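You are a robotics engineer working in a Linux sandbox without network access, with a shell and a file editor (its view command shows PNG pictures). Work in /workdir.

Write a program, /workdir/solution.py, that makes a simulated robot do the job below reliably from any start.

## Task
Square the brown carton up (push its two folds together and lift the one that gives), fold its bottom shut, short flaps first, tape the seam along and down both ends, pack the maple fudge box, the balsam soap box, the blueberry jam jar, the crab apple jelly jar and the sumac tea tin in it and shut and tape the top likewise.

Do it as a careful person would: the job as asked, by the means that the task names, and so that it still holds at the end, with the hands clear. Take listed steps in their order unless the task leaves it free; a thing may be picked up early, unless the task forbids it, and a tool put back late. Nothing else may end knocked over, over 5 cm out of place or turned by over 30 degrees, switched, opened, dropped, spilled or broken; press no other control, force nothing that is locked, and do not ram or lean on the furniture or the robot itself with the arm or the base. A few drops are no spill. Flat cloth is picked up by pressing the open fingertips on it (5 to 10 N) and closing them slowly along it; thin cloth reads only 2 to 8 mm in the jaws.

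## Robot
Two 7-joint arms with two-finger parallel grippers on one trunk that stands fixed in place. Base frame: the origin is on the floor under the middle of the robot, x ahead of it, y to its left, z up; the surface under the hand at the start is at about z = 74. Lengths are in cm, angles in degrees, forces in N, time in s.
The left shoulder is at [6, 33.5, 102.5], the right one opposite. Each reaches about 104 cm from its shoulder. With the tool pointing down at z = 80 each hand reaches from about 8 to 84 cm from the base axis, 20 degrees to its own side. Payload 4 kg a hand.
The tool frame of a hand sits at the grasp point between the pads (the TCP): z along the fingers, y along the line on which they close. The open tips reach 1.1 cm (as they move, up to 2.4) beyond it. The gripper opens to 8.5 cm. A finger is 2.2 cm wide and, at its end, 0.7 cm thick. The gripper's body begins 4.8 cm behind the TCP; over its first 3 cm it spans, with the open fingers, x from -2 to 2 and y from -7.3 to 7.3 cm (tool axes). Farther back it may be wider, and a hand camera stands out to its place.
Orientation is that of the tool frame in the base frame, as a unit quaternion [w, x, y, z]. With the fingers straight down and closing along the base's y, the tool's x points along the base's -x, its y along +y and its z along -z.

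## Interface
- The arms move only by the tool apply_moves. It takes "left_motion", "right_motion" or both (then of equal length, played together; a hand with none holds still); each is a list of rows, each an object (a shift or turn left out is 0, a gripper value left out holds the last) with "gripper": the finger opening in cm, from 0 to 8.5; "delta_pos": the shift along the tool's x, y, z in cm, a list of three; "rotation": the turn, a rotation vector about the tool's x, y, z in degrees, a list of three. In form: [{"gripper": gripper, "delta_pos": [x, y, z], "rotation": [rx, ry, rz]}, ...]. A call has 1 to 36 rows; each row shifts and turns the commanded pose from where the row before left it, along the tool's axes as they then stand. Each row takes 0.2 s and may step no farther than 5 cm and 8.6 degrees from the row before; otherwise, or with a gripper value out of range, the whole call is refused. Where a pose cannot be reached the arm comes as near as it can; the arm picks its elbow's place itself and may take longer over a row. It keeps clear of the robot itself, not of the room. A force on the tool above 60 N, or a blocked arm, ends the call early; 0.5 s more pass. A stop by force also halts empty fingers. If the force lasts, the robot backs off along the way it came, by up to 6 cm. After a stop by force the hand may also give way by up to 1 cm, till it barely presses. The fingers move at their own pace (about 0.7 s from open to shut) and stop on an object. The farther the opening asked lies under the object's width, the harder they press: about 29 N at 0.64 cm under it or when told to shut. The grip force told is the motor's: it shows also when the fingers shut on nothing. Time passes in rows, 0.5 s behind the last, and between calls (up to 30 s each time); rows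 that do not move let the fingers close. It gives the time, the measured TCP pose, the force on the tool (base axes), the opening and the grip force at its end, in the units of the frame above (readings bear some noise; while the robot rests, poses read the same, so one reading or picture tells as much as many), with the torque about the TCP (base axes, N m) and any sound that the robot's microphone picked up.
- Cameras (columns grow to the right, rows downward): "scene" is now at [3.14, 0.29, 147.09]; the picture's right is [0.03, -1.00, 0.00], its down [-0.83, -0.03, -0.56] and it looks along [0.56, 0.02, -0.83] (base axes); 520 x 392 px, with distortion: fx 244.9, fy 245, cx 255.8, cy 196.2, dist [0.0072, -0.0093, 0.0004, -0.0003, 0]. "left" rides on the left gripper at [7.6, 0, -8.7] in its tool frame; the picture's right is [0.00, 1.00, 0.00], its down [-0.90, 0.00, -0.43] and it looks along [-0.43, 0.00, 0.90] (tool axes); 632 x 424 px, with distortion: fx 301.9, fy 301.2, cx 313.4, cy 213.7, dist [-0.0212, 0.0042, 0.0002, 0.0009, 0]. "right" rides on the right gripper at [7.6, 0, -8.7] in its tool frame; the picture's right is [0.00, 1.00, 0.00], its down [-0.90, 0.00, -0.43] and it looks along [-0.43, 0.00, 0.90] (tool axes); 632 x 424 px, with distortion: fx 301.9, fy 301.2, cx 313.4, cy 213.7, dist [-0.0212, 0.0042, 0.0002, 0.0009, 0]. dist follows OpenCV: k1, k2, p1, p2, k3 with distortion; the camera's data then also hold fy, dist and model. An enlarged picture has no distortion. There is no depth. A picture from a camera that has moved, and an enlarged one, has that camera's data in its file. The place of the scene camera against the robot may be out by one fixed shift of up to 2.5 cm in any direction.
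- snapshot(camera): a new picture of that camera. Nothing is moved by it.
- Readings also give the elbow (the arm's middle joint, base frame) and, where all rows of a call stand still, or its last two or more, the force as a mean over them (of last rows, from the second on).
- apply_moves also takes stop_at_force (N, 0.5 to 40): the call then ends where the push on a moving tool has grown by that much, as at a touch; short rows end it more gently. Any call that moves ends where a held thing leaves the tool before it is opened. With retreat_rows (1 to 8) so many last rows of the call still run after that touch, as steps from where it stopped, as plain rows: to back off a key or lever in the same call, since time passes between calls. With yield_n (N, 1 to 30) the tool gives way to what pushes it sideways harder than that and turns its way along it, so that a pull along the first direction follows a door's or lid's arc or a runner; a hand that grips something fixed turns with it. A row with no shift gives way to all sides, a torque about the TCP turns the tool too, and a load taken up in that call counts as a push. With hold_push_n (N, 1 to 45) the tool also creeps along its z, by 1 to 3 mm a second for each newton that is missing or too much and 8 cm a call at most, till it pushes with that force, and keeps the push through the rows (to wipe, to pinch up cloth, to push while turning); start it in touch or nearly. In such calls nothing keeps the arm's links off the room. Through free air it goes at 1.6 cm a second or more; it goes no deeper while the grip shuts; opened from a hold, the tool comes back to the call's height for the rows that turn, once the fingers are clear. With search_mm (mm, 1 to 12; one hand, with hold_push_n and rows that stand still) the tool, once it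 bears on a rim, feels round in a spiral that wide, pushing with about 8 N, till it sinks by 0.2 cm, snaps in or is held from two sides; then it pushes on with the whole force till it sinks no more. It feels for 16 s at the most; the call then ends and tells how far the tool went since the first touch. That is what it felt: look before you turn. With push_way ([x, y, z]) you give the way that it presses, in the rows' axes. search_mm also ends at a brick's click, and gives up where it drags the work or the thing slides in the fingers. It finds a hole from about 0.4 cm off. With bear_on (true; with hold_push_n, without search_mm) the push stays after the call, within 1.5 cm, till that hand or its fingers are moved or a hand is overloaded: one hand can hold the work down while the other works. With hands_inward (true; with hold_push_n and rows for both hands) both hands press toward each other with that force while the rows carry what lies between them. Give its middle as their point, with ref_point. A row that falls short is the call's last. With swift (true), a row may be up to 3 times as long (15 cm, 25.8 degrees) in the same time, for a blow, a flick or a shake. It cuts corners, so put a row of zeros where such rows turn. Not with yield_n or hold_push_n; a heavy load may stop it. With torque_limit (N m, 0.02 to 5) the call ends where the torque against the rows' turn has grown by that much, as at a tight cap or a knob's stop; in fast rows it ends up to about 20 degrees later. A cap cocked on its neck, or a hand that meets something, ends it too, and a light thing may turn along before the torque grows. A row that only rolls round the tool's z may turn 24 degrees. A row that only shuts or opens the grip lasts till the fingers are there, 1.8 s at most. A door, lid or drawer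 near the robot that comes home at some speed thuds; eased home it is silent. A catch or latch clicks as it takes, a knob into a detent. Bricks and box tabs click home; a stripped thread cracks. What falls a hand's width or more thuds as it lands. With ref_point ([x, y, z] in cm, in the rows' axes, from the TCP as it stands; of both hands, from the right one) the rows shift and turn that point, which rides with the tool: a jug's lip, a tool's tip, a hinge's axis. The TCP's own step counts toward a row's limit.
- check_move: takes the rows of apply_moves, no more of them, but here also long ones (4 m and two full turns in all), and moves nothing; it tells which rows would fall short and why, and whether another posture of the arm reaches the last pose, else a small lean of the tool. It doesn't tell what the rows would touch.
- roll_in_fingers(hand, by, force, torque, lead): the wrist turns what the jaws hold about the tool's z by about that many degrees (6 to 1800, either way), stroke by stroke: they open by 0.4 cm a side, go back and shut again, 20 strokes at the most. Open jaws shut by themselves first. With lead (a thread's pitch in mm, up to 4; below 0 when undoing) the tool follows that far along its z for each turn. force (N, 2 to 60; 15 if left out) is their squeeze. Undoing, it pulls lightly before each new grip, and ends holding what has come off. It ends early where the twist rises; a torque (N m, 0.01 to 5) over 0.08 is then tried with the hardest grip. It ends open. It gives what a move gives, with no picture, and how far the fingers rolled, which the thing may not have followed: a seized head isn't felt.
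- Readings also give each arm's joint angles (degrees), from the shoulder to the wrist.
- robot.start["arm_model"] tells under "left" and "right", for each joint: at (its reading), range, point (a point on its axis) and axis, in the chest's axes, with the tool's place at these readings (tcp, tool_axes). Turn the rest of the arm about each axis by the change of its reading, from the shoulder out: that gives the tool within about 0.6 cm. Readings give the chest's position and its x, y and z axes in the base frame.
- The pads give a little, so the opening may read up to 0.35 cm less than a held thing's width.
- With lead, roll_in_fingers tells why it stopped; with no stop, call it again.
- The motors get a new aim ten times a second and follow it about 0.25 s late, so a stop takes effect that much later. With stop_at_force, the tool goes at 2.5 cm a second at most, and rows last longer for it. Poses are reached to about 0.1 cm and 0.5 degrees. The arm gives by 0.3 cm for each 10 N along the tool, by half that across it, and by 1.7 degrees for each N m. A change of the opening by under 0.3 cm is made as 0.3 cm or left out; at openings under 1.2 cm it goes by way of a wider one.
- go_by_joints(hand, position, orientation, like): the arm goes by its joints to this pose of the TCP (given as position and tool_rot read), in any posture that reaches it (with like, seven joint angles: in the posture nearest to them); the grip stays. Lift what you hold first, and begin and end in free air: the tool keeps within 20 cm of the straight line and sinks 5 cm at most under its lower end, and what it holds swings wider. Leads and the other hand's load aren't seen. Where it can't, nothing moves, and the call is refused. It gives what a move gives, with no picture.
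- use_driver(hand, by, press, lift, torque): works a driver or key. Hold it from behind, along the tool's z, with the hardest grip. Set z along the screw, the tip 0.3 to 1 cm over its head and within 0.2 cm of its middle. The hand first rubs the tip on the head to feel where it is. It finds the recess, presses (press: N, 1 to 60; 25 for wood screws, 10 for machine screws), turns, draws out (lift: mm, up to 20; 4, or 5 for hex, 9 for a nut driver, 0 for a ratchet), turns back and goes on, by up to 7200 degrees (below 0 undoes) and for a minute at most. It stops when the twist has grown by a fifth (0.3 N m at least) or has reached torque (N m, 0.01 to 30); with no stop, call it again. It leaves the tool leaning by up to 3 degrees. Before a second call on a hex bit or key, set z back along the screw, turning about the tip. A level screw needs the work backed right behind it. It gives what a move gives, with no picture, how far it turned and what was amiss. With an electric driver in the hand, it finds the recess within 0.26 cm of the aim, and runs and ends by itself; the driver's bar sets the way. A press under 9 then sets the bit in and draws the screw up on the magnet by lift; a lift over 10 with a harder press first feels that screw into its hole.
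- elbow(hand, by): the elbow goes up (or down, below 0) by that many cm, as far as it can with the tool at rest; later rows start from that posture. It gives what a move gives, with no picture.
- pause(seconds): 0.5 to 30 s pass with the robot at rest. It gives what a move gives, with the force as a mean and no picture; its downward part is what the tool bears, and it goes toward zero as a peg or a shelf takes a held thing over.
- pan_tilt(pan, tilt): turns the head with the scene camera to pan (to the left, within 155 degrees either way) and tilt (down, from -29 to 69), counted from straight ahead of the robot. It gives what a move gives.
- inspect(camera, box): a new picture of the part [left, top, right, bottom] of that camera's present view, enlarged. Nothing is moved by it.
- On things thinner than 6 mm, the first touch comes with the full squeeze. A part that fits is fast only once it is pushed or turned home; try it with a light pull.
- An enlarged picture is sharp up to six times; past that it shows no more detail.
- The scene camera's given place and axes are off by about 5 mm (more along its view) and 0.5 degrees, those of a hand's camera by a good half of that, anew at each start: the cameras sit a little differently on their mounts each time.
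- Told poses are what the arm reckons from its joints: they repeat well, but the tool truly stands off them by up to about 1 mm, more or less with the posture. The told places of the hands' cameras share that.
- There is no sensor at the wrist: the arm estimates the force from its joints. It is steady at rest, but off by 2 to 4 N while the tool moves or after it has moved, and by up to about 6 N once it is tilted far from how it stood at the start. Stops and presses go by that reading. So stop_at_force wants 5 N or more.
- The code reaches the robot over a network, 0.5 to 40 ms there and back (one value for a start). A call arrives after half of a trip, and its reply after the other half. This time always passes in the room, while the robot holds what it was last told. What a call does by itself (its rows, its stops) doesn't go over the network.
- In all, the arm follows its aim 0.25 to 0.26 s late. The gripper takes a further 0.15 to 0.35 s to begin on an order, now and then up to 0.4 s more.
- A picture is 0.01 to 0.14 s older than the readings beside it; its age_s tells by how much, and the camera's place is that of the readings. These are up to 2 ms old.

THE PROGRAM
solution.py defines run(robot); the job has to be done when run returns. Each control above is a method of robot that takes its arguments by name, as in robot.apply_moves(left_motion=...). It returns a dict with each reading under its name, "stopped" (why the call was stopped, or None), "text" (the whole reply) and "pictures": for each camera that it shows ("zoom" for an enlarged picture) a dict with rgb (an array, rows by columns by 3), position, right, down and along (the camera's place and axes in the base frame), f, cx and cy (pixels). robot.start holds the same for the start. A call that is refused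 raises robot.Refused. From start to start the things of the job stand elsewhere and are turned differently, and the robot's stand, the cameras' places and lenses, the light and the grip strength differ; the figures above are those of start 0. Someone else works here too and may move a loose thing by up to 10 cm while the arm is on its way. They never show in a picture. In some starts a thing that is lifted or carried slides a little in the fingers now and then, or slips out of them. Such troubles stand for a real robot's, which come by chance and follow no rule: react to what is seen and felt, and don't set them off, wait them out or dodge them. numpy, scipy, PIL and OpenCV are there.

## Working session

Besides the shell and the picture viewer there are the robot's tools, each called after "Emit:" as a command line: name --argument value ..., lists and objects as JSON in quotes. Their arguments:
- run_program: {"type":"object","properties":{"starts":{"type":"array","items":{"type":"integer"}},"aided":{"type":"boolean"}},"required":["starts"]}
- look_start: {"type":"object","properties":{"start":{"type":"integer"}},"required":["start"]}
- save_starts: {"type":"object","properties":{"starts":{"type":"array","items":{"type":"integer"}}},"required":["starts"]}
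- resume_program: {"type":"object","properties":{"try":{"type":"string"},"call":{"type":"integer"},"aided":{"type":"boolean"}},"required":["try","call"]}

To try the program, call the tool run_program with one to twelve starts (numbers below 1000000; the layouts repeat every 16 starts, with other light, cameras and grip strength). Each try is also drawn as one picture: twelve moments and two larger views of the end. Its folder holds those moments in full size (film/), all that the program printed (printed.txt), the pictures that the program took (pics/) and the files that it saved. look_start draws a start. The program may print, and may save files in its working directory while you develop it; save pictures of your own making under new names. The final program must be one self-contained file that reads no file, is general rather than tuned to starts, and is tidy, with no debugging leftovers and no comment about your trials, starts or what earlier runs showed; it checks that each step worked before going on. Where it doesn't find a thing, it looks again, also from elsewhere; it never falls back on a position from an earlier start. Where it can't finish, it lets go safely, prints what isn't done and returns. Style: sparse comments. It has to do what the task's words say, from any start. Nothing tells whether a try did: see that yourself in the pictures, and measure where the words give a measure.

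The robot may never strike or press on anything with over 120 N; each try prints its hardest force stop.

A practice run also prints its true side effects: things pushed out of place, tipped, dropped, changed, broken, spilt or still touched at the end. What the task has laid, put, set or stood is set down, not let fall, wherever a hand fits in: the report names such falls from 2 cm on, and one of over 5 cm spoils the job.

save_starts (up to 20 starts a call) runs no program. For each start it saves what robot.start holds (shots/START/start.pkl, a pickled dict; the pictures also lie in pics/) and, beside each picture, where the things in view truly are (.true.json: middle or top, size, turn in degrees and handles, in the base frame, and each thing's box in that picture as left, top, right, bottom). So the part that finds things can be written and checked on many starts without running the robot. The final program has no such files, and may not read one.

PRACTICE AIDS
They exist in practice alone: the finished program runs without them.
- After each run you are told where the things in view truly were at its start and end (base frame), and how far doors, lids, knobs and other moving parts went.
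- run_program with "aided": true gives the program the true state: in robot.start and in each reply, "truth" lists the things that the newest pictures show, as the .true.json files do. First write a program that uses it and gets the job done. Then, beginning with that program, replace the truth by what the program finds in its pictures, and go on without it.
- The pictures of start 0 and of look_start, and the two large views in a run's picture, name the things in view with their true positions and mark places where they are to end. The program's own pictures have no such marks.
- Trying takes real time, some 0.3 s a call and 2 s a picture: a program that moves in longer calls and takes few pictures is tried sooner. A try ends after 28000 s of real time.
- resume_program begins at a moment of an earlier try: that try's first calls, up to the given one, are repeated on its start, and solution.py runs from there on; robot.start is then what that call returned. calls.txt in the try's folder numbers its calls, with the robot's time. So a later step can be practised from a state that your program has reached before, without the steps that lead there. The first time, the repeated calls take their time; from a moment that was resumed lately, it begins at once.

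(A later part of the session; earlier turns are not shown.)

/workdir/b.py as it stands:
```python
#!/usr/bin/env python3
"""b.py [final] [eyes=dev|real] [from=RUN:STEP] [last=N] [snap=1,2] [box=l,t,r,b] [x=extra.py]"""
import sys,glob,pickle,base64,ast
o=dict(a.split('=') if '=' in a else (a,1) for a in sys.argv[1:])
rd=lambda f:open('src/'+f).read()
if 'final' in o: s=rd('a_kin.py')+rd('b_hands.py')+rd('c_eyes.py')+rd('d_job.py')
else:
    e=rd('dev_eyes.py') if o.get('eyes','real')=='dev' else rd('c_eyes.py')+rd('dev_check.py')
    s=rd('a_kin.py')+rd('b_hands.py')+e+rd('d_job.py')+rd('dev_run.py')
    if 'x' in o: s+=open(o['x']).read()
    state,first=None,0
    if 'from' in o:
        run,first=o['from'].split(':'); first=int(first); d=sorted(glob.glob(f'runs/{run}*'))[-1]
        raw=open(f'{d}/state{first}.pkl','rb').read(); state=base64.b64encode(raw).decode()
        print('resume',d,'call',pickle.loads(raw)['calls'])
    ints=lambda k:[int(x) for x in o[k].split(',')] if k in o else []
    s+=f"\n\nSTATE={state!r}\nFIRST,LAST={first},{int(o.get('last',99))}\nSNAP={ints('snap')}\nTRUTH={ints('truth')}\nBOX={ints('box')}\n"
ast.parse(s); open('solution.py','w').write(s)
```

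```bash
cd /workdir && sed -n 420,812p src/d_job.py
```

```text
    def roll_over(self, body, spot, ends):
        """Where the carton slips out on the way, the hands take it again as it has come to rest."""
        hands, rolls = self.hands, [0]

        def attempt():
            nonlocal spot, rolls
            spot, done = self.eyes.seek(lambda: self.find_resting(body, spot, rolls), 'the carton')
            if abs(done) == ends[0][0]:
                return
            plan = self.best([self.roll_plan(body, spot, done, *end) for end in ends if done * end[0] >= 0])

            def part(a, b):
                return {h: plan[h][a:b] for h in HANDS}

            for hand in HANDS:
                hands.travel(hand, plan[hand], gap=6)
            self.expect(hands.move(**part(1, 2), step=2.5, stop_at_force=14), 'a hand came down on the carton', Miss)
            found = self.find_resting(body, spot, [done])
            self.expect_still(found and found[0], spot)
            free = {h: hands.force(h) for h in HANDS}
            hands.go(**part(2, 3), step=0.6, rest=1)
            pressing = min(SIDE[h] * (hands.force(h) - free[h]) @ spot.l for h in HANDS)
            self.expect(pressing > 4, 'the hands missed the carton', Miss)
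            whole = (hands.move(**part(3, -3), step=2, turn=5, laden=True)
                     and hands.move(**part(-3, -2), step=0.5, rest=1, laden=True))
            reached = -1 if whole else np.argmin([steps(hands.aim['left'], pose, 0.5, 2) for pose in plan['left']])
            spot, roll = plan['stages'][reached][:2]
            rolls = [rest for rest in range(-180, 181, 90) if abs(rest - roll) < 62]
            for apart, lift, step in ((2.7, 0, 0.6), (4, 4, 3.5)):
                hands.go(**{h: shifted(hands.aim[h], spot.l * SIDE[h] * apart + UP * lift) for h in HANDS},
                         step=step, grip={h: 6 for h in HANDS})
            self.block(spot, 14, body.half, TABLE + np.ptp(body.corners(roll)[:, 2]))
            self.expect(whole, 'the carton slipped from the hands', Miss)

        self.retry(attempt)
        return spot

    def stand_up(self):
        body = Body(HALF_LONG, TALL / 2 + FLAP, HALF_WIDE, HALF_WIDE, 1.5, 90)
        spot = self.roll_over(body, self.tube, [(90, yaw, yaw, 0) for yaw in (0, -10)])
        self.box = Spot(at_height(spot.c, ON_FLAPS), spot.yaw + 90)

    def turn_over(self):
        body = Body(HALF_WIDE, HALF_LONG, TALL / 2 + FLAP + 0.1, TALL / 2 + CARD / 2, -2, 0)
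        yaws = (self.work.yaw, 0), (self.work.yaw - 7, 0.5), (5, 2)
        spot = self.roll_over(body, self.box, [(roll, 5, *yaw) for roll in (180, -180) for yaw in yaws])
        self.box = Spot(at_height(spot.c, ON_BOTTOM), spot.yaw)
        self.hands.park(*HANDS)

    # Folding the flaps

    def take_by_flap(self, after):
        """The right hand pinches a long flap and draws the carton to its working place."""
        hands, box = self.hands, self.find_carton()
        goal = Spot(at_height(self.work.c, box.c[2]), self.work.yaw)
        if box.near(goal, 1.2, 2.5):
            goal = box
        options = []
        for side in (1, -1):
            spots = [box.toward(goal, t) for t in np.linspace(0, 1, 9)]
            drag = [(spot.at(0, -8.67, 4.9), leaning(side * spot.s, 0)) for spot in spots]
            options.append({'right': [shifted(drag[0], UP * 7.5)] + drag + [shifted(drag[-1], UP * 7)] + after(goal)})
        path = self.best(options)['right']
        hands.travel('right', path, gap=6)
        self.expect(hands.move(right=path[1], step=1.5, stop_at_force=8), 'a hand came down on the flap', Miss)
        hands.grip(right=0)
        self.expect(0.15 < hands.gap('right') < 0.8, 'the right hand missed the flap', Miss)
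        self.expect(hands.move(right=path[2:10], step=2, turn=5, laden=True), 'the flap slipped', Miss)
        self.box = goal
        self.expect(self.find_carton().near(goal, 1.5, 4), 'the carton has moved', Miss)
        return self.box

    def let_flap_go(self):
        self.hands.grip(right=2.5)
        self.hands.go(right=shifted(self.hands.aim['right'], UP * 7), step=2.5)

    def shut(self):
        """Short flaps first. Ends with the left hand holding both long flaps down at the near end."""
        hands = self.hands

        def on_edge(box, angle, lift=0.0):
            """Pressing on the flap's edge folds it without pushing the light carton away."""
            along, n = flap_axes(-box.l, angle)
            R, reach = leaning(-box.l, 25), FLAP - np.interp(angle, [15, 45], [0.35, 0.1])
            if angle <= 55:
                return box.at(3, -8.67, lift) + along * reach - R[:, 2] * tip_reach(6), R
            return touching(box.at(3, -8.67, lift) + along * 6.8 + n * CARD / 2, n, R, 6)

        def right_flap(box):
            return [on_edge(box, 0, 2.5)] + [on_edge(box, a) for a in (0, 25, 50, 70, 90)]

        hands.park(*HANDS)
        box = self.retry(lambda: self.take_by_flap(right_flap))

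        def short_flap(end):
            R, poses = leaning(-box.s, 10 + 10 * end), []
            for angle in np.linspace(-15, 135 if self.packed and end < 0 else 138, 11):
                along, n = flap_axes(end * box.s, angle)
                poses.append(touching(box.at(end * LONG / 2, 2.2, -0.4) + along * 6.8 + n * CARD, n, R, 0))
            high = box.c[2] + FLAP + 4
            return [(at_height(poses[0][0], high), R)] + poses + [(at_height(poses[-1][0], high), R)]

        def on_tips(lift):
            return touching(box.at(0, 4.5, lift - 0.3), UP, leaning(box.l, 0), 8.5)

        def astride(angle, lift=0.0):
            along, n = flap_axes(box.l, angle)
            p = box.at(-8.5, 8.67 - 3.5, lift) + along * np.interp(angle, [30, 90], [6.8, 5.17]) + n * CARD / 2
            return touching(p, UP, leaning(-box.s, 30), 7)

        far, near = short_flap(1), short_flap(-1)
        passing = (box.at(0, 4.5, FLAP + 4), leaning(-box.s, 10))
        left_flap = [astride(-12, 4.5)] + [astride(a) for a in range(-12, 91, 6)]
        hands.travel('left', far + near + [on_tips(12), on_tips(0), on_tips(12)] + left_flap
                     + self.aside(box, astride(90)), gap=0)
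        hands.go(left=far[1:-1], step=2, rest=2)
        hands.go(left=[far[-1], passing, near[0]])
        hands.go(left=near[1:-1], step=2, rest=2)
        hands.go(left=[near[-1], on_tips(12)])
        hands.go(left=on_tips(5), grip={'left': 8.5}, rest=3)
        hands.go(left=on_tips(0), step=1.2)

        self.let_flap_go()
        hands.go(right=on_edge(box, 0, 2.5), grip={'right': 6})
        hands.go(right=[on_edge(box, a) for a in range(0, 51, 5)], step=0.7)
        hands.go(left=[on_tips(12), left_flap[0]], grip={'left': 7})
        hands.go(right=[on_edge(box, a) for a in range(60, 91, 10)], step=1)
        level = hands.bear('right', 18) - on_edge(box, 90)[0][2]
        self.expect(abs(level) < 0.8, 'the right long flap is not down')
        hands.go(left=left_flap[1:], step=1.2)
        level = hands.bear('left', 20) - astride(90)[0][2]
        self.expect(abs(level) < 0.8, 'the left long flap is not down')
        hands.lift_off('right')
        hands.go(right=shifted(hands.aim['right'], UP * 5 - box.l * 8))
        self.block(box, HALF_LONG, HALF_WIDE, box.c[2] + 0.3)

    def aside(self, box, pose):
        """From astride the seam to the left long flap, out of the tape gun's way."""
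        press = touching(box.at(0, 6.8, CARD / 2), UP, leaning(box.l, 26), 5)
        return [shifted(pose, UP * 4), (pose[0] + UP * 5 + box.l * 9, between(pose, press, 0.5)[1]),
                shifted(press, UP * 4 + box.l * 3), shifted(press, UP * 0.4)]

    # Taping

    def gun_pose(self, origin, axes):
        return origin + axes @ GUN_GRASP, axes @ leaning(X, 0)

    def roller_at(self, p, n, way, pitch, cant=0):
        """The roller touches p on a face with the normal n and rolls along way; pitch 0 is nose straight in."""
        axes = np.column_stack([-n, -way, np.cross(n, way)]) @ rot(X, cant) @ rot(UP, -pitch)
        return self.gun_pose(p + n * 1.2 - axes @ GUN_ROLLER, axes)

    def on_far(self, box, depth, below, pitch, cant):
        return self.roller_at(box.at(HALF_LONG - depth, 0, CARD / 2 - below), box.s, UP, pitch, cant)

    def behind(self, box, cant):
        """The room between the right wrist and the leaflet while the tape is set on the far wall."""
        p, R = self.on_far(box, -1.2, TAIL, -88, cant)
        return self.hands.from_blocks(p - R[:, 2] * 31, 'leaflet') - 5

    def cant(self, box):
        """Steering the roller a little lifts the wrist away from the leaflet."""
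        return next((cant for cant in range(0, 12, 2) if self.behind(box, cant) > 1.5), 12)

    def raising(self, gun, turn, end):
        """The grip cannot bear the gun lying flat, so it is tipped up with its nose on the table."""
        ring = A([[cosd(a), sind(a), 0] for a in range(0, 360, 15)])
        hull = np.vstack([GUN_ROLLER + 1.2 * ring - 2.5 * UP, at_height(GUN_HUB, -2.5) + 5.35 * ring,
                          [[5, -2.4, -2.8], [5, 3.2, -2.8], [21.5, -3.6, -2.8], [22.5, -2, -2.8]]])
        start, poses = gun.at(GUN_GRASP[0]), []
        for t in np.linspace(0, 1, 9):
            axes = rot(UP, gun.yaw + turn * t) @ rot([1, 0.5, 0], 62 * t)
            origin = start + (end - start) * t - axes @ GUN_GRASP
            poses.append(self.gun_pose(at_height(origin, TABLE - (hull @ axes.T)[:, 2].min()), axes))
        return poses

    def gun_ways(self, gun, box):
        """Ways to take the gun up to the far end of the seam, to lay the tape and to come back."""
        top = box.at(z=CARD / 2)
        far, near, s = top + box.s * HALF_LONG, top - box.s * HALF_LONG, box.s
        ready = self.on_far(box, -1.4, -2, -88, self.cant(box))
        seam = [self.on_far(box, 1, TAIL, -88, self.cant(box)), self.roller_at(far, UP, -s, -20),
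                self.roller_at(near, UP, -s, -30), self.roller_at(near - s * 1.6 - UP * TAIL, -s, -UP, 12),
                self.roller_at(near - s * 4 + UP * 5, -s, -UP, 45)]
        for turn in (-30, -50, -70):
            for back in (0, 10):
                grasp = gun.at(GUN_GRASP[0])
                end = A([min(grasp[0], 48) - back * 0.5, np.clip(grasp[1], -60, -50), 0])
                tip = self.raising(gun, turn - gun.yaw + 5, end)
                hang = shifted(tip[-1], UP * 5)
                beside = self.roller_at(top - box.l * 17 - s * 2 + UP * 2, UP, -s, 0)
                beside = beside[0], rot(UP, -25) @ beside[1]
                there = [hang, beside]
                yield {'right': [shifted(tip[0], UP * 20)] + tip + there + [ready] + seam + (tip + there)[::-1],
                       'tip': tip, 'there': there}

    def watch_gun(self):
        slip = self.eyes.gun_in_hand()
        if slip is not None:
            self.slip = slip - self.as_taken
        return slip is not None and np.all(np.abs(self.slip) < [3, 1, 3, 20])

    def carry_gun(self, poses, step=0.8, turn=4):
        """Moves the gun as if it sat in the fingers just as it was taken."""
        def made_up_for(pose):
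            axes = pose[1] @ leaning(X, 0).T
            hub, axes = pose[0] + axes @ (GUN_HUB - GUN_GRASP), axes @ rot(Y, -self.slip[3])
            return self.gun_pose(hub - axes @ (GUN_HUB + self.slip[:3]), axes)

        if not self.hands.move(right=[made_up_for(pose) for pose in poses], step=step, turn=turn, laden=True):
            self.expect(self.hands.holds('right'), 'the tape gun slipped out', Miss)
            raise Trouble('the tape gun is held up: %s' % (self.hands.now['stopped'] or 'out of reach'))

    def slide_gun_home(self):
        """A tape gun that has slipped out is slid back to its place, and turned only once it is clear of the carton."""
        hands, home = self.hands, self.gun_home

        def ways(gun):
            turn, middle = wrap(home.yaw - gun.yaw), A([8.5, 0, 0])
            for by in (turn, turn - 360 * np.sign(turn)):
                for side in (1, -1):
                    slide = []
                    for t in np.linspace(0, 1, 13):
                        axes = rot(UP, gun.yaw + by * max(0, 1.5 * t - 0.5))
                        p = gun.at(*middle) + (home.at(*middle) - gun.at(*middle)) * min(1, 1.5 * t)
                        slide.append((p + axes @ (GUN_GRASP - middle), axes @ leaning(side * X, 0)))
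                    yield {'right': [shifted(slide[0], UP * 20)] + slide, 'cost': abs(by) / 90 - side}

        path = self.best(list(ways(self.gun)))['right']
        hands.travel('right', path, gap=6.5)
        gun = self.eyes.gun(self.gun) or self.gun
        path = min(ways(gun), key=lambda way: sum(steps(way['right'][k], path[k], 1, 5) for k in (0, 7)))['right']
        hands.go(right=shifted(path[1], UP * 7))
        self.expect(hands.move(right=path[1], step=1.5, stop_at_force=12), 'a hand came down on the gun', Miss)
        hands.grip(right=0)
        self.expect(1.7 < hands.gap('right') < 2.6, 'the right hand missed the tape gun', Miss)
        self.expect(hands.move(right=path[2:], step=1.5, turn=6, laden=True), 'the tape gun does not slide', Miss)
        hands.grip(right=6.5)
        hands.go(right=shifted(path[-1], UP * 12))
        self.gun, self.gun_back = home, None

    def take_gun(self):
        hands, before = self.hands, self.gun
        hands.travel('right', self.best(list(self.gun_ways(before, self.box)))['right'], gap=6.5)
        self.gun = self.eyes.gun(before) or before
        self.expect(self.gun is not before and self.gun.near(before, 3, 10), 'the tape gun has moved', Miss)
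        plan = min(self.gun_ways(self.gun, self.box),
                   key=lambda way: hands.arm['right'].follow(way['right'], hands.joints('right')[None])[0])
        hands.go(right=shifted(plan['tip'][0], UP * 7))
        self.expect(hands.move(right=plan['tip'][0], step=1.5, stop_at_force=12), 'a hand came down on the gun', Miss)
        hands.grip(right=0)
        self.as_taken, self.slip = self.eyes.gun_in_hand(), np.zeros(4)
        taken = 1.7 < hands.gap('right') < 2.6 and self.as_taken is not None and norm(self.as_taken[:3]) < 1.2
        self.expect(taken, 'the right hand missed the tape gun', Miss)
        self.gun_home, self.gun_back = self.gun, plan['there'][:1] + plan['tip'][::-1]
        self.beside = plan['there'][1]
        self.carry_gun(plan['tip'][1:], 2, 8)
        self.carry_gun(plan['there'], 3, 8)

    def put_gun_back(self):
        self.watch_gun()
        self.carry_gun(self.gun_back[:1], 3, 8)
        self.watch_gun()
        self.carry_gun(self.gun_back[1:], 2, 8)
        self.gun, self.gun_back = self.gun_home, None

    def feel_wall(self, pose_at, twist):
        """Brings the roller to a wall until the gun twists that much; tells how far in from its expected place."""
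        hands, across = self.hands, self.box.l
        free = hands.torque('right') @ across
        for depth in np.arange(-1.0, 1.9, 0.3):
            self.carry_gun([pose_at(depth)], 3)
            grown = (hands.torque('right') @ across - free) / twist
            if grown > 1:
                return depth - min(0.35 * (grown - 1), 0.3)
        return 1.0

    def lay_tape(self, firmer):
        """Up the far wall, along the seam and down the near wall. True if the tape was heard to run all the way."""
        hands, box = self.hands, self.box
        s, top, cant = box.s, box.at(z=CARD / 2), self.cant(box)
        far, near = top + s * HALF_LONG, top - s * HALF_LONG

        def runs(poses, step):
            hands.heard = ''
            self.carry_gun(poses, step)
            return 'rip' in hands.heard

        def on_far(depth, below=TAIL):
            return self.on_far(box, depth, below, -88, cant)

        def on_top(along, pitch, depth=0.65):
            return self.roller_at(top + s * along - UP * (depth + firmer), UP, -s, pitch)

        def on_near(depth, below=1.5, pitch=12):
            return self.roller_at(near + s * depth - UP * below, -s, -UP, pitch)

        self.carry_gun([on_far(-1.4, -2)], 3, 8)
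        self.watch_gun()
        self.carry_gun([on_far(-1.3)], 2)
        wall = self.feel_wall(on_far, -0.35)
        # The fingers give under the roller's push, so the push has to deepen on the way.
        deep = wall + firmer
        if not runs([on_far(deep + 1.1), on_far(deep + 1.35, TAIL - 1), self.on_far(box, deep + 2, 0, -84, 0)], 0.7):
            self.carry_gun([on_far(-1.4, -2), self.beside], 3, 8)
            return False
        corner = far - s * (wall - 0.1)
        self.carry_gun([self.roller_at(corner - n * np.interp(a, [0, 90], [1.7, 0.65]), n, way, -84 + a * 0.7)
                        for a in range(15, 91, 15) for way, n in [flap_axes(s, a)]])
        self.watch_gun()
        along = runs([on_top(3, -20)], 0.8)
        if abs(box.local(hands.pose('left')[0])[1]) < 5.5:
            aside = self.aside(box, hands.pose('left'))
            hands.lift_off('left', 4)
            hands.go(left=aside[1:], grip={'left': 5})
            hands.bear('left', 22)
        self.watch_gun()
        end = -HALF_LONG - wall + 0.1
        along &= runs([on_top(-5, -22), on_top(end, -28), on_top(end - 1, -30, 0.5)], 0.8)
        self.carry_gun([on_near(-wall - 1.6, -0.6, 50), on_near(-wall - 1.6, -0.6)], 0.8, 6)
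        self.watch_gun()
        self.carry_gun([on_near(-wall - 1.5)])
        deep = self.feel_wall(lambda depth: on_near(depth - wall), 0.22) - wall + firmer
        down = runs([on_near(deep + 0.4), on_near(deep + 0.75, TAIL)], 0.5)
        # Drawing the gun away parts the tape.
        self.carry_gun([on_near(deep - 1.5, TAIL, 20), on_near(deep - 2.5, 1, 35), on_near(deep - 3, -5, 45)], 1.5, 6)
        self.carry_gun([self.beside], 3, 8)
        return along and down

    def tape(self):
        hands, heard, seen, passes = self.hands, False, False, 0
        for _ in range(7):
            try:
                if self.gun_back:
                    self.slide_gun_home()
                if not heard and passes < 3:
                    self.take_gun()
                    while not heard and passes < 3 and self.watch_gun():
                        heard = self.lay_tape(0.15 * passes)
                        passes += 1
                    self.put_gun_back()
            except Miss as miss:
                print('Once more: %s.' % miss)
            hands.grip(right=5)
            hands.back_off('right')
            if not self.gun_back and (heard or passes == 3):
                seen = self.eyes.taped(self.box)
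                if seen or passes == 3:
                    break
                print('Once more: the tape does not show all the way.')
                heard = False
            self.gun = self.eyes.seek(self.eyes.gun_from_above, 'the tape gun')
        hands.lift_off('left', 4)
        hands.go(left=shifted(hands.aim['left'], self.box.l * 8 + UP * 4))
        hands.park('left')
        self.expect(heard or seen, 'the tape does not take')
        self.expect(not self.gun_back, 'the tape gun is not put back')

    def let_go(self):
        """Puts the tape gun down if it is held, and takes the hands away."""
        hands = self.hands
        try:
            if self.gun_back and hands.holds('right'):
                hands.settle('right')
                hands.move(right=[shifted(hands.aim['right'], UP * 4)], step=1, laden=True)
                self.carry_gun([self.beside], 2)
                self.put_gun_back()
                hands.grip(right=5)
            hands.back_off(*HANDS)
        except (Trouble, hands.robot.Refused) as trouble:
            print('The hands stay where they are: %s.' % trouble)

    def steps(self):
        return [('finding the things', self.survey), ('making room', self.make_room),
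                ('squaring the carton up', self.square), ('folding the first short flap', self.lock),
                ('standing the carton up', self.stand_up), ('shutting the bottom', self.shut),
                ('taping the bottom', self.tape), ('turning the carton over', self.turn_over),
                ('packing', self.pack), ('shutting the top', self.shut), ('taping the top', self.tape)]


def run(robot):
    job = Job(robot)
    steps = job.steps()
    for i, (name, step) in enumerate(steps):
        try:
            step()
        except (Trouble, robot.Refused) as trouble:
            print('Stopped while %s: %s.' % (name, trouble))
            print('Not done: %s.' % ', '.join(name for name, _ in steps[i:]))
            job.let_go()
            return
    print('The carton is packed and taped.')
```

```bash
cd /workdir && for d in runs/056_start*; do echo "== $d"; grep -E "EYE.*(carton|tube|good|gun )" $d/log.txt | awk '{$1="";print}' | cut -c1-110 | grep -E "carton|tube" | tail -6; done; ./b.py eyes=real && python3 -c "import ast;ast.parse(open('solution.py').read())"
```

```text
== runs/056_start67
 86 tube 14 [0.3, -0.6, 0.0] -1.6 score 0.55
 94 tube 14 [0.2, 0.1, 0.0] 0.8 score 0.59
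 107 carton [47.2, -7.5] 81 err [0.15, -0.49, -0.0] -0.2 score 0.72
 115 carton [47.0, -7.8] 23 err [0.33, -0.21, -0.0] 0.1 score 0.60
== runs/056_start68
 106 tube 14 [0.2, -0.8, 0.0] -0.6 score 0.56
 114 tube 14 [0.0, 0.0, 0.0] 0.3 score 0.63
 126 carton [47.4, -8.1] 81 err [0.03, -0.44, -0.0] -0.4 score 0.63
 134 carton [47.6, -8.2] 22 err [0.41, -0.2, -0.0] 0.1 score 0.66
== runs/056_start70
 85 tube 14 [-0.1, -0.1, 0.0] -0.5 score 0.55
 93 tube 14 [0.1, -0.0, 0.0] -0.5 score 0.59
 105 carton [47.3, -8.2] 80 err [-0.2, -0.14, -0.0] 0.1 score 0.66
 113 carton [47.4, -8.0] 22 err [0.19, -0.13, -0.0] -0.7 score 0.70
== runs/056_start71
 85 tube 14 [0.4, -0.3, 0.0] -0.6 score 0.53
 93 tube 14 [0.0, 0.0, 0.0] 0.4 score 0.47
 106 carton [47.5, -8.1] 80 err [-0.08, -0.41, -0.0] -0.6 score 0.64
 114 carton [47.6, -8.2] 22 err [0.33, -0.25, -0.0] 0.4 score 0.62
== runs/056_start72
 98 tube 14 [0.3, -0.2, 0.0] -0.9 score 0.57
 106 tube 14 [0.0, 0.0, 0.0] 0.4 score 0.64
 119 carton [46.7, -7.7] 80 err [-0.12, -0.22, -0.0] -0.8 score 0.68
 127 carton [47.0, -7.5] 23 err [0.26, -0.11, -0.0] 0.1 score 0.64
== runs/056_start74
 106 tube 14 [0.1, -0.3, 0.0] -0.6 score 0.60
 114 tube 14 [-0.0, 0.0, 0.0] 0.8 score 0.66
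 126 carton [48.8, -9.6] 81 err [-0.08, -0.3, -0.0] -0.4 score 0.74
 134 carton [48.9, -9.6] 21 err [0.14, -0.1, -0.0] -0.4 score 0.63
== runs/056_start75
 84 tube 14 [-0.1, -0.5, 0.0] 0.6 score 0.56
 92 tube 14 [-0.0, -0.0, 0.0] 0.0 score 0.59
 103 carton [46.8, -7.8] 80 err [-0.19, -0.16, -0.0] -0.6 score 0.70
 110 carton [46.9, -7.6] 23 err [0.17, -0.2, -0.0] -0.5 score 0.68
== runs/056_start78
 63 tube 14 [0.2, -0.8, 0.0] -0.6 score 0.55
 71 tube 14 [0.0, -0.0, 0.0] 0.0 score 0.59
 84 carton [43.2, -4.6] 80 err [-0.57, -0.07, -0.0] -0.5 score 0.67
 91 carton [43.7, -4.1] 28 err [0.14, -0.18, -0.0] -0.7 score 0.69
```

Emit:
run_program --starts '[67,68,70,71]' --aided true

```text
start 67: the program ran to its end; ended at 862 s after 396 calls; force stops 0; side effects: none; picture: runs/057_start67/film.png
truly, at the start (base frame, cm): brown carton middle [42.2, -8.8, 74.2], turned -82.0 degrees; maple fudge box middle [35.2, 29.4, 75.7], turned -59.0 degrees; brown carton inside top [37.8, -9.4, 82.8], turned -82.0 degrees; balsam soap box middle [60.0, 11.5, 75.4], turned -168.0 degrees; blueberry jam jar middle [24.1, 19.0, 77.0], turned -79.0 degrees; crab apple jelly jar middle [47.2, 17.9, 77.0], turned 51.0 degrees; sumac tea tin middle [34.3, 16.7, 77.1], turned -160.0 degrees; brown carton left wall middle [41.8, -5.3, 74.9], turned to 2.0 degrees (shut 90.0, open 0.0); brown carton left top flap middle [50.7, -4.1, 74.9], turned to 0.0 degrees (shut 90.0, open 0.0); brown carton front top flap middle [51.5, -7.5, 74.2], turned to 0.0 degrees (shut 90.0, open 0.0); brown carton left bottom flap middle [32.9, -6.5, 74.9], turned to 0.0 degrees (shut 90.0, open 0.0); brown carton front bottom flap middle [32.9, -10.0, 74.2], turned to 0.0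 degrees (shut 90.0, open 0.0); brown carton back wall middle [44.5, -25.6, 75.2], turned to 178.0 degrees (shut 90.0, open 0.0); brown carton back top flap middle [53.8, -24.4, 75.2], turned to 0.0 degrees (shut 90.0, open 0.0); brown carton back bottom flap middle [35.2, -26.9, 75.2], turned to 0.0 degrees (shut 90.0, open 0.0); carton leaflet middle [80.1, -13.8, 87.3], turned -94.0 degrees
truly, at the end (base frame, cm): brown carton middle [43.4, -0.3, 79.2], turned 22.0 degrees; maple fudge box middle [40.3, -11.1, 76.5], turned 22.0 degrees; balsam soap box middle [54.3, -5.5, 76.1], turned -158.0 degrees; blueberry jam jar middle [48.0, -7.9, 77.3], turned -117.0 degrees; crab apple jelly jar middle [48.2, -13.6, 77.3], turned 42.0 degrees; sumac tea tin middle [44.1, -3.5, 77.4], turned -108.0 degrees; red tape gun middle [49.6, -50.8, 76.9], turned -7.0 degrees; brown carton left top flap middle [39.5, -11.1, 83.9], turned to 90.0 degrees (shut 90.0, open 0.0); brown carton left wall middle [35.6, -12.8, 79.2], turned to 87.7 degrees (shut 90.0, open 0.0); brown carton back top flap middle [48.8, -12.2, 84.3], turned to 90.2 degrees (shut 90.0, open 0.0); brown carton back wall middle [50.4, -16.2, 79.2], turned to 92.3 degrees (shut 90.0, open 0.0); brown carton left bottom flap middle [39.5, -11.1, 74.5], turned to 89.7 degrees (shut 90.0, open 0.0)
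truly, parts that move: brown carton left wall turns from 90 (shut) to 0 (open) degrees: 2 at the start, 2 to 89.9 on the way, 87.7 at the end; brown carton left top flap turns from 90 (shut) to 0 (open) degrees: 0 at the start, 0 to 130 on the way, 90 at the end; brown carton front top flap turns from 90 (shut) to 0 (open) degrees: 0 at the start, -0.3 to 90.3 on the way, 90.2 at the end; brown carton left bottom flap turns from 90 (shut) to 0 (open) degrees: 0 at the start, 0 to 136.2 on the way, 89.7 at the end; brown carton front bottom flap turns from 90 (shut) to 0 (open) degrees: 0 at the start, -2.8 to 90.3 on the way, 90 at the end; brown carton back wall turns from 90 (shut) to 0 (open) degrees: 178 at the start, 90.1 to 178 on the way, 92.3 at the end; brown carton back top flap turns from 90 (shut) to 0 (open) degrees: 0 at the start, -0.3 to 90.3 on the way, 90.2 at the end; brown carton back bottom flap turns from 90 (shut) to 0 (open) degrees: 0 at the start, -0.3 to 90.3 on the way, 90 at the end
done; calls 395 cpu 40

start 68: the program ran to its end; ended at 1046 s after 477 calls; force stops 0; side effects: none; picture: runs/057_start68/film.png
truly, at the start (base frame, cm): brown carton middle [38.1, -19.8, 74.2], turned -96.0 degrees; maple fudge box middle [46.0, 13.7, 75.7], turned -22.0 degrees; brown carton inside top [33.7, -19.3, 82.8], turned -96.0 degrees; balsam soap box middle [57.5, 1.7, 75.4], turned -158.0 degrees; blueberry jam jar middle [35.3, 0.0, 77.0], turned 162.0 degrees; crab apple jelly jar middle [34.8, 19.5, 77.0], turned -158.0 degrees; sumac tea tin middle [43.9, -0.2, 77.1], turned -43.0 degrees; brown carton front top flap middle [47.5, -20.7, 74.2], turned to 0.0 degrees (shut 90.0, open 0.0); brown carton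 back top flap middle [45.8, -37.6, 75.2], turned to 0.0 degrees (shut 90.0, open 0.0); brown carton left top flap middle [47.4, -17.2, 74.9], turned to 0.0 degrees (shut 90.0, open 0.0); brown carton back wall middle [36.5, -36.7, 75.2], turned to 178.0 degrees (shut 90.0, open 0.0); brown carton left wall middle [38.5, -16.3, 74.9], turned to 2.0 degrees (shut 90.0, open 0.0); brown carton left bottom flap middle [29.5, -15.4, 74.9], turned to 0.0 degrees (shut 90.0, open 0.0); brown carton front bottom flap middle [28.8, -18.9, 74.2], turned to 0.0 degrees (shut 90.0, open 0.0); brown carton back bottom flap middle [27.1, -35.8, 75.2], turned to 0.0 degrees (shut 90.0, open 0.0); carton leaflet middle [83.3, -23.7, 87.3], turned -98.0 degrees
truly, at the end (base frame, cm): brown carton middle [43.6, -0.3, 79.2], turned 22.0 degrees; maple fudge box middle [40.9, -10.8, 76.5], turned 22.0 degrees; balsam soap box middle [54.2, -5.2, 76.1], turned -158.0 degrees; blueberry jam jar middle [48.2, -7.7, 77.3], turned 90.0 degrees; crab apple jelly jar middle [48.3, -13.6, 77.3], turned -106.0 degrees; sumac tea tin middle [44.3, -3.5, 77.4], turned 9.0 degrees; red tape gun middle [47.8, -59.9, 76.9], turned 13.0 degrees; brown carton left top flap middle [39.8, -11.1, 83.9], turned to 89.9 degrees (shut 90.0, open 0.0); brown carton left wall middle [35.9, -12.9, 79.2], turned to 87.7 degrees (shut 90.0, open 0.0); brown carton back top flap middle [49.1, -12.1, 84.3], turned to 90.0 degrees (shut 90.0, open 0.0); brown carton back wall middle [50.8, -16.1, 79.2], turned to 92.3 degrees (shut 90.0, open 0.0); brown carton left bottom flap middle [39.8, -11.1, 74.5], turned to 89.7 degrees (shut 90.0, open 0.0)
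truly, parts that move: brown carton front top flap turns from 90 (shut) to 0 (open) degrees: 0 at the start, -0.7 to 90.3 on the way, 90.2 at the end; brown carton back top flap turns from 90 (shut) to 0 (open) degrees: 0 at the start, -0.3 to 90.3 on the way, 90 at the end; brown carton left top flap turns from 90 (shut) to 0 (open) degrees: 0 at the start, 0 to 129.5 on the way, 89.9 at the end; brown carton back wall turns from 90 (shut) to 0 (open) degrees: 178 at the start, 88.3 to 178 on the way, 92.3 at the end; brown carton left wall turns from 90 (shut) to 0 (open) degrees: 2 at the start, 2 to 91.7 on the way, 87.7 at the end; brown carton left bottom flap turns from 90 (shut) to 0 (open) degrees: 0 at the start, 0 to 136.1 on the way, 89.7 at the end; brown carton front bottom flap turns from 90 (shut) to 0 (open) degrees: 0 at the start, -2.4 to 90.3 on the way, 90 at the end; brown carton back bottom flap turns from 90 (shut) to 0 (open) degrees: 0 at the start, -0.1 to 90.3 on the way, 90 at the end
Once more: the tape gun slipped out.
done; calls 476 cpu 53

start 70: the program ran to its end; ended at 875 s after 390 calls; force stops 0; side effects: none; picture: runs/057_start70/film.png
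truly, at the start (base frame, cm): brown carton middle [52.0, -3.5, 74.2], turned -109.0 degrees; maple fudge box middle [45.2, 27.0, 75.7], turned 107.0 degrees; brown carton inside top [47.8, -2.1, 82.8], turned -109.0 degrees; balsam soap box middle [57.8, 15.6, 75.4], turned 133.0 degrees; blueberry jam jar middle [47.3, 15.2, 77.0], turned 153.0 degrees; crab apple jelly jar middle [37.6, 32.0, 77.0], turned -179.0 degrees; sumac tea tin middle [58.0, 25.9, 77.1], turned 27.0 degrees; brown carton front bottom flap middle [43.1, -0.5, 74.2], turned to 0.0 degrees (shut 90.0, open 0.0); brown carton left bottom flap middle [44.6, 2.7, 74.9], turned to 0.0 degrees (shut 90.0, open 0.0); brown carton left wall middle [53.2, -0.2, 74.9], turned to 2.0 degrees (shut 90.0, open 0.0); brown carton back bottom flap middle [37.7, -16.6, 75.2], turned to 0.0 degrees (shut 90.0, open 0.0); brown carton back wall middle [46.6, -19.6, 75.2], turned to 178.0 degrees (shut 90.0, open 0.0); brown carton left top flap middle [61.7, -3.0, 74.9], turned to 0.0 degrees (shut 90.0, open 0.0); brown carton front top flap middle [60.9, -6.5, 74.2], turned to 0.0 degrees (shut 90.0, open 0.0); brown carton back top flap middle [55.5, -22.6, 75.2], turned to 0.0 degrees (shut 90.0, open 0.0); carton leaflet middle [81.8, -14.8, 87.3], turned -81.0 degrees
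truly, at the end (base frame, cm): brown carton middle [43.3, -0.3, 79.2], turned 22.0 degrees; maple fudge box middle [40.2, -10.8, 76.5], turned 21.0 degrees; balsam soap box middle [54.0, -5.3, 76.1], turned 22.0 degrees; blueberry jam jar middle [47.8, -7.8, 77.3], turned 144.0 degrees; crab apple jelly jar middle [48.1, -13.6, 77.3], turned 173.0 degrees; sumac tea tin middle [44.3, -3.6, 77.4], turned 109.0 degrees; red tape gun middle [49.1, -51.2, 76.9], turned 5.0 degrees; brown carton left top flap middle [39.6, -11.1, 83.9], turned to 90.0 degrees (shut 90.0, open 0.0); brown carton left wall middle [35.6, -12.8, 79.2], turned to 87.7 degrees (shut 90.0, open 0.0); brown carton back top flap middle [48.9, -12.1, 84.3], turned to 90.2 degrees (shut 90.0, open 0.0); brown carton back wall middle [50.5, -16.1, 79.2], turned to 92.3 degrees (shut 90.0, open 0.0); brown carton left bottom flap middle [39.6, -11.1, 74.5], turned to 89.7 degrees (shut 90.0, open 0.0)
truly, parts that move: brown carton front bottom flap turns from 90 (shut) to 0 (open) degrees: 0 at the start, -1.7 to 90.3 on the way, 90 at the end; brown carton left bottom flap turns from 90 (shut) to 0 (open) degrees: 0 at the start, 0 to 134.4 on the way, 89.7 at the end; brown carton left wall turns from 90 (shut) to 0 (open) degrees: 2 at the start, 2 to 93.5 on the way, 87.7 at the end; brown carton back bottom flap turns from 90 (shut) to 0 (open) degrees: 0 at the start, -0.3 to 90.3 on the way, 90 at the end; brown carton back wall turns from 90 (shut) to 0 (open) degrees: 178 at the start, 86.5 to 178 on the way, 92.3 at the end; brown carton left top flap turns from 90 (shut) to 0 (open) degrees: 0 at the start, 0 to 129.9 on the way, 90 at the end; brown carton front top flap turns from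 90 (shut) to 0 (open) degrees: 0 at the start, -0.5 to 90.3 on the way, 90.2 at the end; brown carton back top flap turns from 90 (shut) to 0 (open) degrees: 0 at the start, -0.6 to 90.3 on the way, 90.2 at the end
done; calls 389 cpu 41

start 71: the program ran to its end; ended at 881 s after 394 calls; force stops 0; side effects: none; picture: runs/057_start71/film.png
truly, at the start (base frame, cm): brown carton middle [42.0, -9.5, 74.2], turned -90.0 degrees; maple fudge box middle [49.1, 7.8, 75.7], turned -24.0 degrees; brown carton inside top [37.5, -9.5, 82.8], turned -90.0 degrees; balsam soap box middle [48.7, 28.8, 75.4], turned -76.0 degrees; blueberry jam jar middle [61.5, 16.0, 77.0], turned -51.0 degrees; crab apple jelly jar middle [28.8, 28.1, 77.0], turned 13.0 degrees; sumac tea tin middle [28.4, 7.9, 77.1], turned -94.0 degrees; brown carton left wall middle [42.0, -6.0, 74.9], turned to 2.0 degrees (shut 90.0, open 0.0); brown carton left top flap middle [51.0, -6.0, 74.9], turned to 0.0 degrees (shut 90.0, open 0.0); brown carton front top flap middle [51.4, -9.5, 74.2], turned to 0.0 degrees (shut 90.0, open 0.0); brown carton left bottom flap middle [33.0, -6.0, 74.9], turned to 0.0 degrees (shut 90.0, open 0.0); brown carton front bottom flap middle [32.6, -9.5, 74.2], turned to 0.0 degrees (shut 90.0, open 0.0); brown carton back wall middle [42.0, -26.5, 75.2], turned to 178.0 degrees (shut 90.0, open 0.0); brown carton back top flap middle [51.4, -26.5, 75.2], turned to 0.0 degrees (shut 90.0, open 0.0); brown carton back bottom flap middle [32.6, -26.5, 75.2], turned to 0.0 degrees (shut 90.0, open 0.0); carton leaflet middle [82.9, -18.0, 87.3], turned -90.0 degrees
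truly, at the end (base frame, cm): brown carton middle [43.6, -0.2, 79.2], turned 22.0 degrees; maple fudge box middle [40.6, -10.7, 76.5], turned 21.0 degrees; balsam soap box middle [54.4, -5.3, 76.1], turned -159.0 degrees; blueberry jam jar middle [48.2, -7.8, 77.3], turned -29.0 degrees; crab apple jelly jar middle [48.4, -13.5, 77.3], turned 35.0 degrees; sumac tea tin middle [44.4, -3.4, 77.4], turned -42.0 degrees; red tape gun middle [44.0, -52.7, 76.9], turned 6.0 degrees; brown carton left top flap middle [39.8, -10.9, 83.9], turned to 90.0 degrees (shut 90.0, open 0.0); brown carton left wall middle [35.8, -12.7, 79.2], turned to 87.7 degrees (shut 90.0, open 0.0); brown carton back top flap middle [49.1, -12.1, 84.3], turned to 90.2 degrees (shut 90.0, open 0.0); brown carton back wall middle [50.7, -16.1, 79.2], turned to 92.3 degrees (shut 90.0, open 0.0); brown carton left bottom flap middle [39.8, -10.9, 74.5], turned to 89.7 degrees (shut 90.0, open 0.0)
truly, parts that move: brown carton left wall turns from 90 (shut) to 0 (open) degrees: 2 at the start, 2 to 91.4 on the way, 87.7 at the end; brown carton left top flap turns from 90 (shut) to 0 (open) degrees: 0 at the start, 0 to 129.6 on the way, 90 at the end; brown carton front top flap turns from 90 (shut) to 0 (open) degrees: 0 at the start, -0.1 to 90.3 on the way, 90.2 at the end; brown carton left bottom flap turns from 90 (shut) to 0 (open) degrees: 0 at the start, 0 to 136.1 on the way, 89.7 at the end; brown carton front bottom flap turns from 90 (shut) to 0 (open) degrees: 0 at the start, -3 to 90.3 on the way, 90 at the end; brown carton back wall turns from 90 (shut) to 0 (open) degrees: 178 at the start, 88.6 to 178 on the way, 92.3 at the end; brown carton back top flap turns from 90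 (shut) to 0 (open) degrees: 0 at the start, -0.4 to 90.3 on the way, 90.2 at the end; brown carton back bottom flap turns from 90 (shut) to 0 (open) degrees: 0 at the start, 0 to 90.3 on the way, 90 at the end
done; calls 393 cpu 40
```

```bash
cd /workdir; for d in runs/057_start*; do echo "== $d"; grep -E "EYE.*(taped|in_carton|error)" $d/log.txt | cut -c1-110; done
```

```text
== runs/057_start67
EYE 195 taped 1.0 score 0.75
EYE 241 in_carton maple [40.4, -10.3] 15 err [-0.08, -0.11, 0.5] 0.3 score 0.69
EYE 256 in_carton balsa [55.1, -6.1] 15 err [0.18, 0.05, 0.5] -0.0 score 0.90
EYE 271 in_carton blueb [48.3, -7.9] 15 err [0.04, 0.01, 0.5] 0.0 score 0.88
EYE 289 in_carton crab  [48.0, -13.6] 15 err [0.02, -0.08, 0.5] 0.0 score 0.96
EYE 306 in_carton sumac [44.9, -3.7] 15 err [-0.28, -0.57, 0.5] 0.0 score 0.59
EYE 390 taped 1.0 score 0.73
== runs/057_start68
EYE 223 taped 1.0 score 0.70
EYE 270 in_carton maple [40.5, -10.0] 16 err [-0.13, -0.1, 0.5] -0.4 score 0.71
EYE 284 in_carton balsa [54.7, -5.9] 15 err [0.2, -0.02, 0.5] 0.4 score 0.92
EYE 313 in_carton blueb [48.3, -7.8] 15 err [0.04, -0.06, 0.5] 0.0 score 0.94
EYE 330 in_carton crab  [47.7, -13.6] 15 err [0.09, -0.1, 0.5] 0.0 score 1.04
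EYE 346 in_carton sumac [44.6, -3.6] 15 err [-0.29, -0.47, 0.5] 0.0 score 0.56
EYE 471 taped 1.0 score 0.73
== runs/057_start70
EYE 192 taped 1.0 score 0.69
EYE 239 in_carton maple [40.1, -9.8] 15 err [-0.13, 0.04, 0.5] -0.3 score 0.65
EYE 254 in_carton balsa [54.7, -5.7] 16 err [0.26, 0.1, 0.5] 0.7 score 0.94
EYE 268 in_carton blueb [48.2, -7.7] 15 err [0.05, 0.0, 0.5] 0.0 score 0.95
EYE 284 in_carton crab  [47.7, -13.6] 15 err [0.08, -0.09, 0.5] 0.0 score 1.01
EYE 301 in_carton sumac [44.8, -3.6] 15 err [-0.28, -0.41, 0.5] 0.0 score 0.57
EYE 384 taped 1.0 score 0.68
== runs/057_start71
EYE 194 taped 1.0 score 0.77
EYE 241 in_carton maple [40.1, -10.1] 15 err [-0.19, -0.01, 0.5] -0.3 score 0.72
EYE 256 in_carton balsa [54.7, -6.2] 15 err [0.13, -0.03, 0.5] 0.1 score 0.91
EYE 270 in_carton blueb [48.1, -8.0] 15 err [0.01, -0.14, 0.5] 0.0 score 0.93
EYE 288 in_carton crab  [47.7, -13.8] 15 err [-0.08, -0.15, 0.5] 0.0 score 0.99
EYE 304 in_carton sumac [44.7, -3.7] 15 err [-0.2, -0.5, 0.5] 0.0 score 0.55
EYE 388 taped 1.0 score 0.75
```

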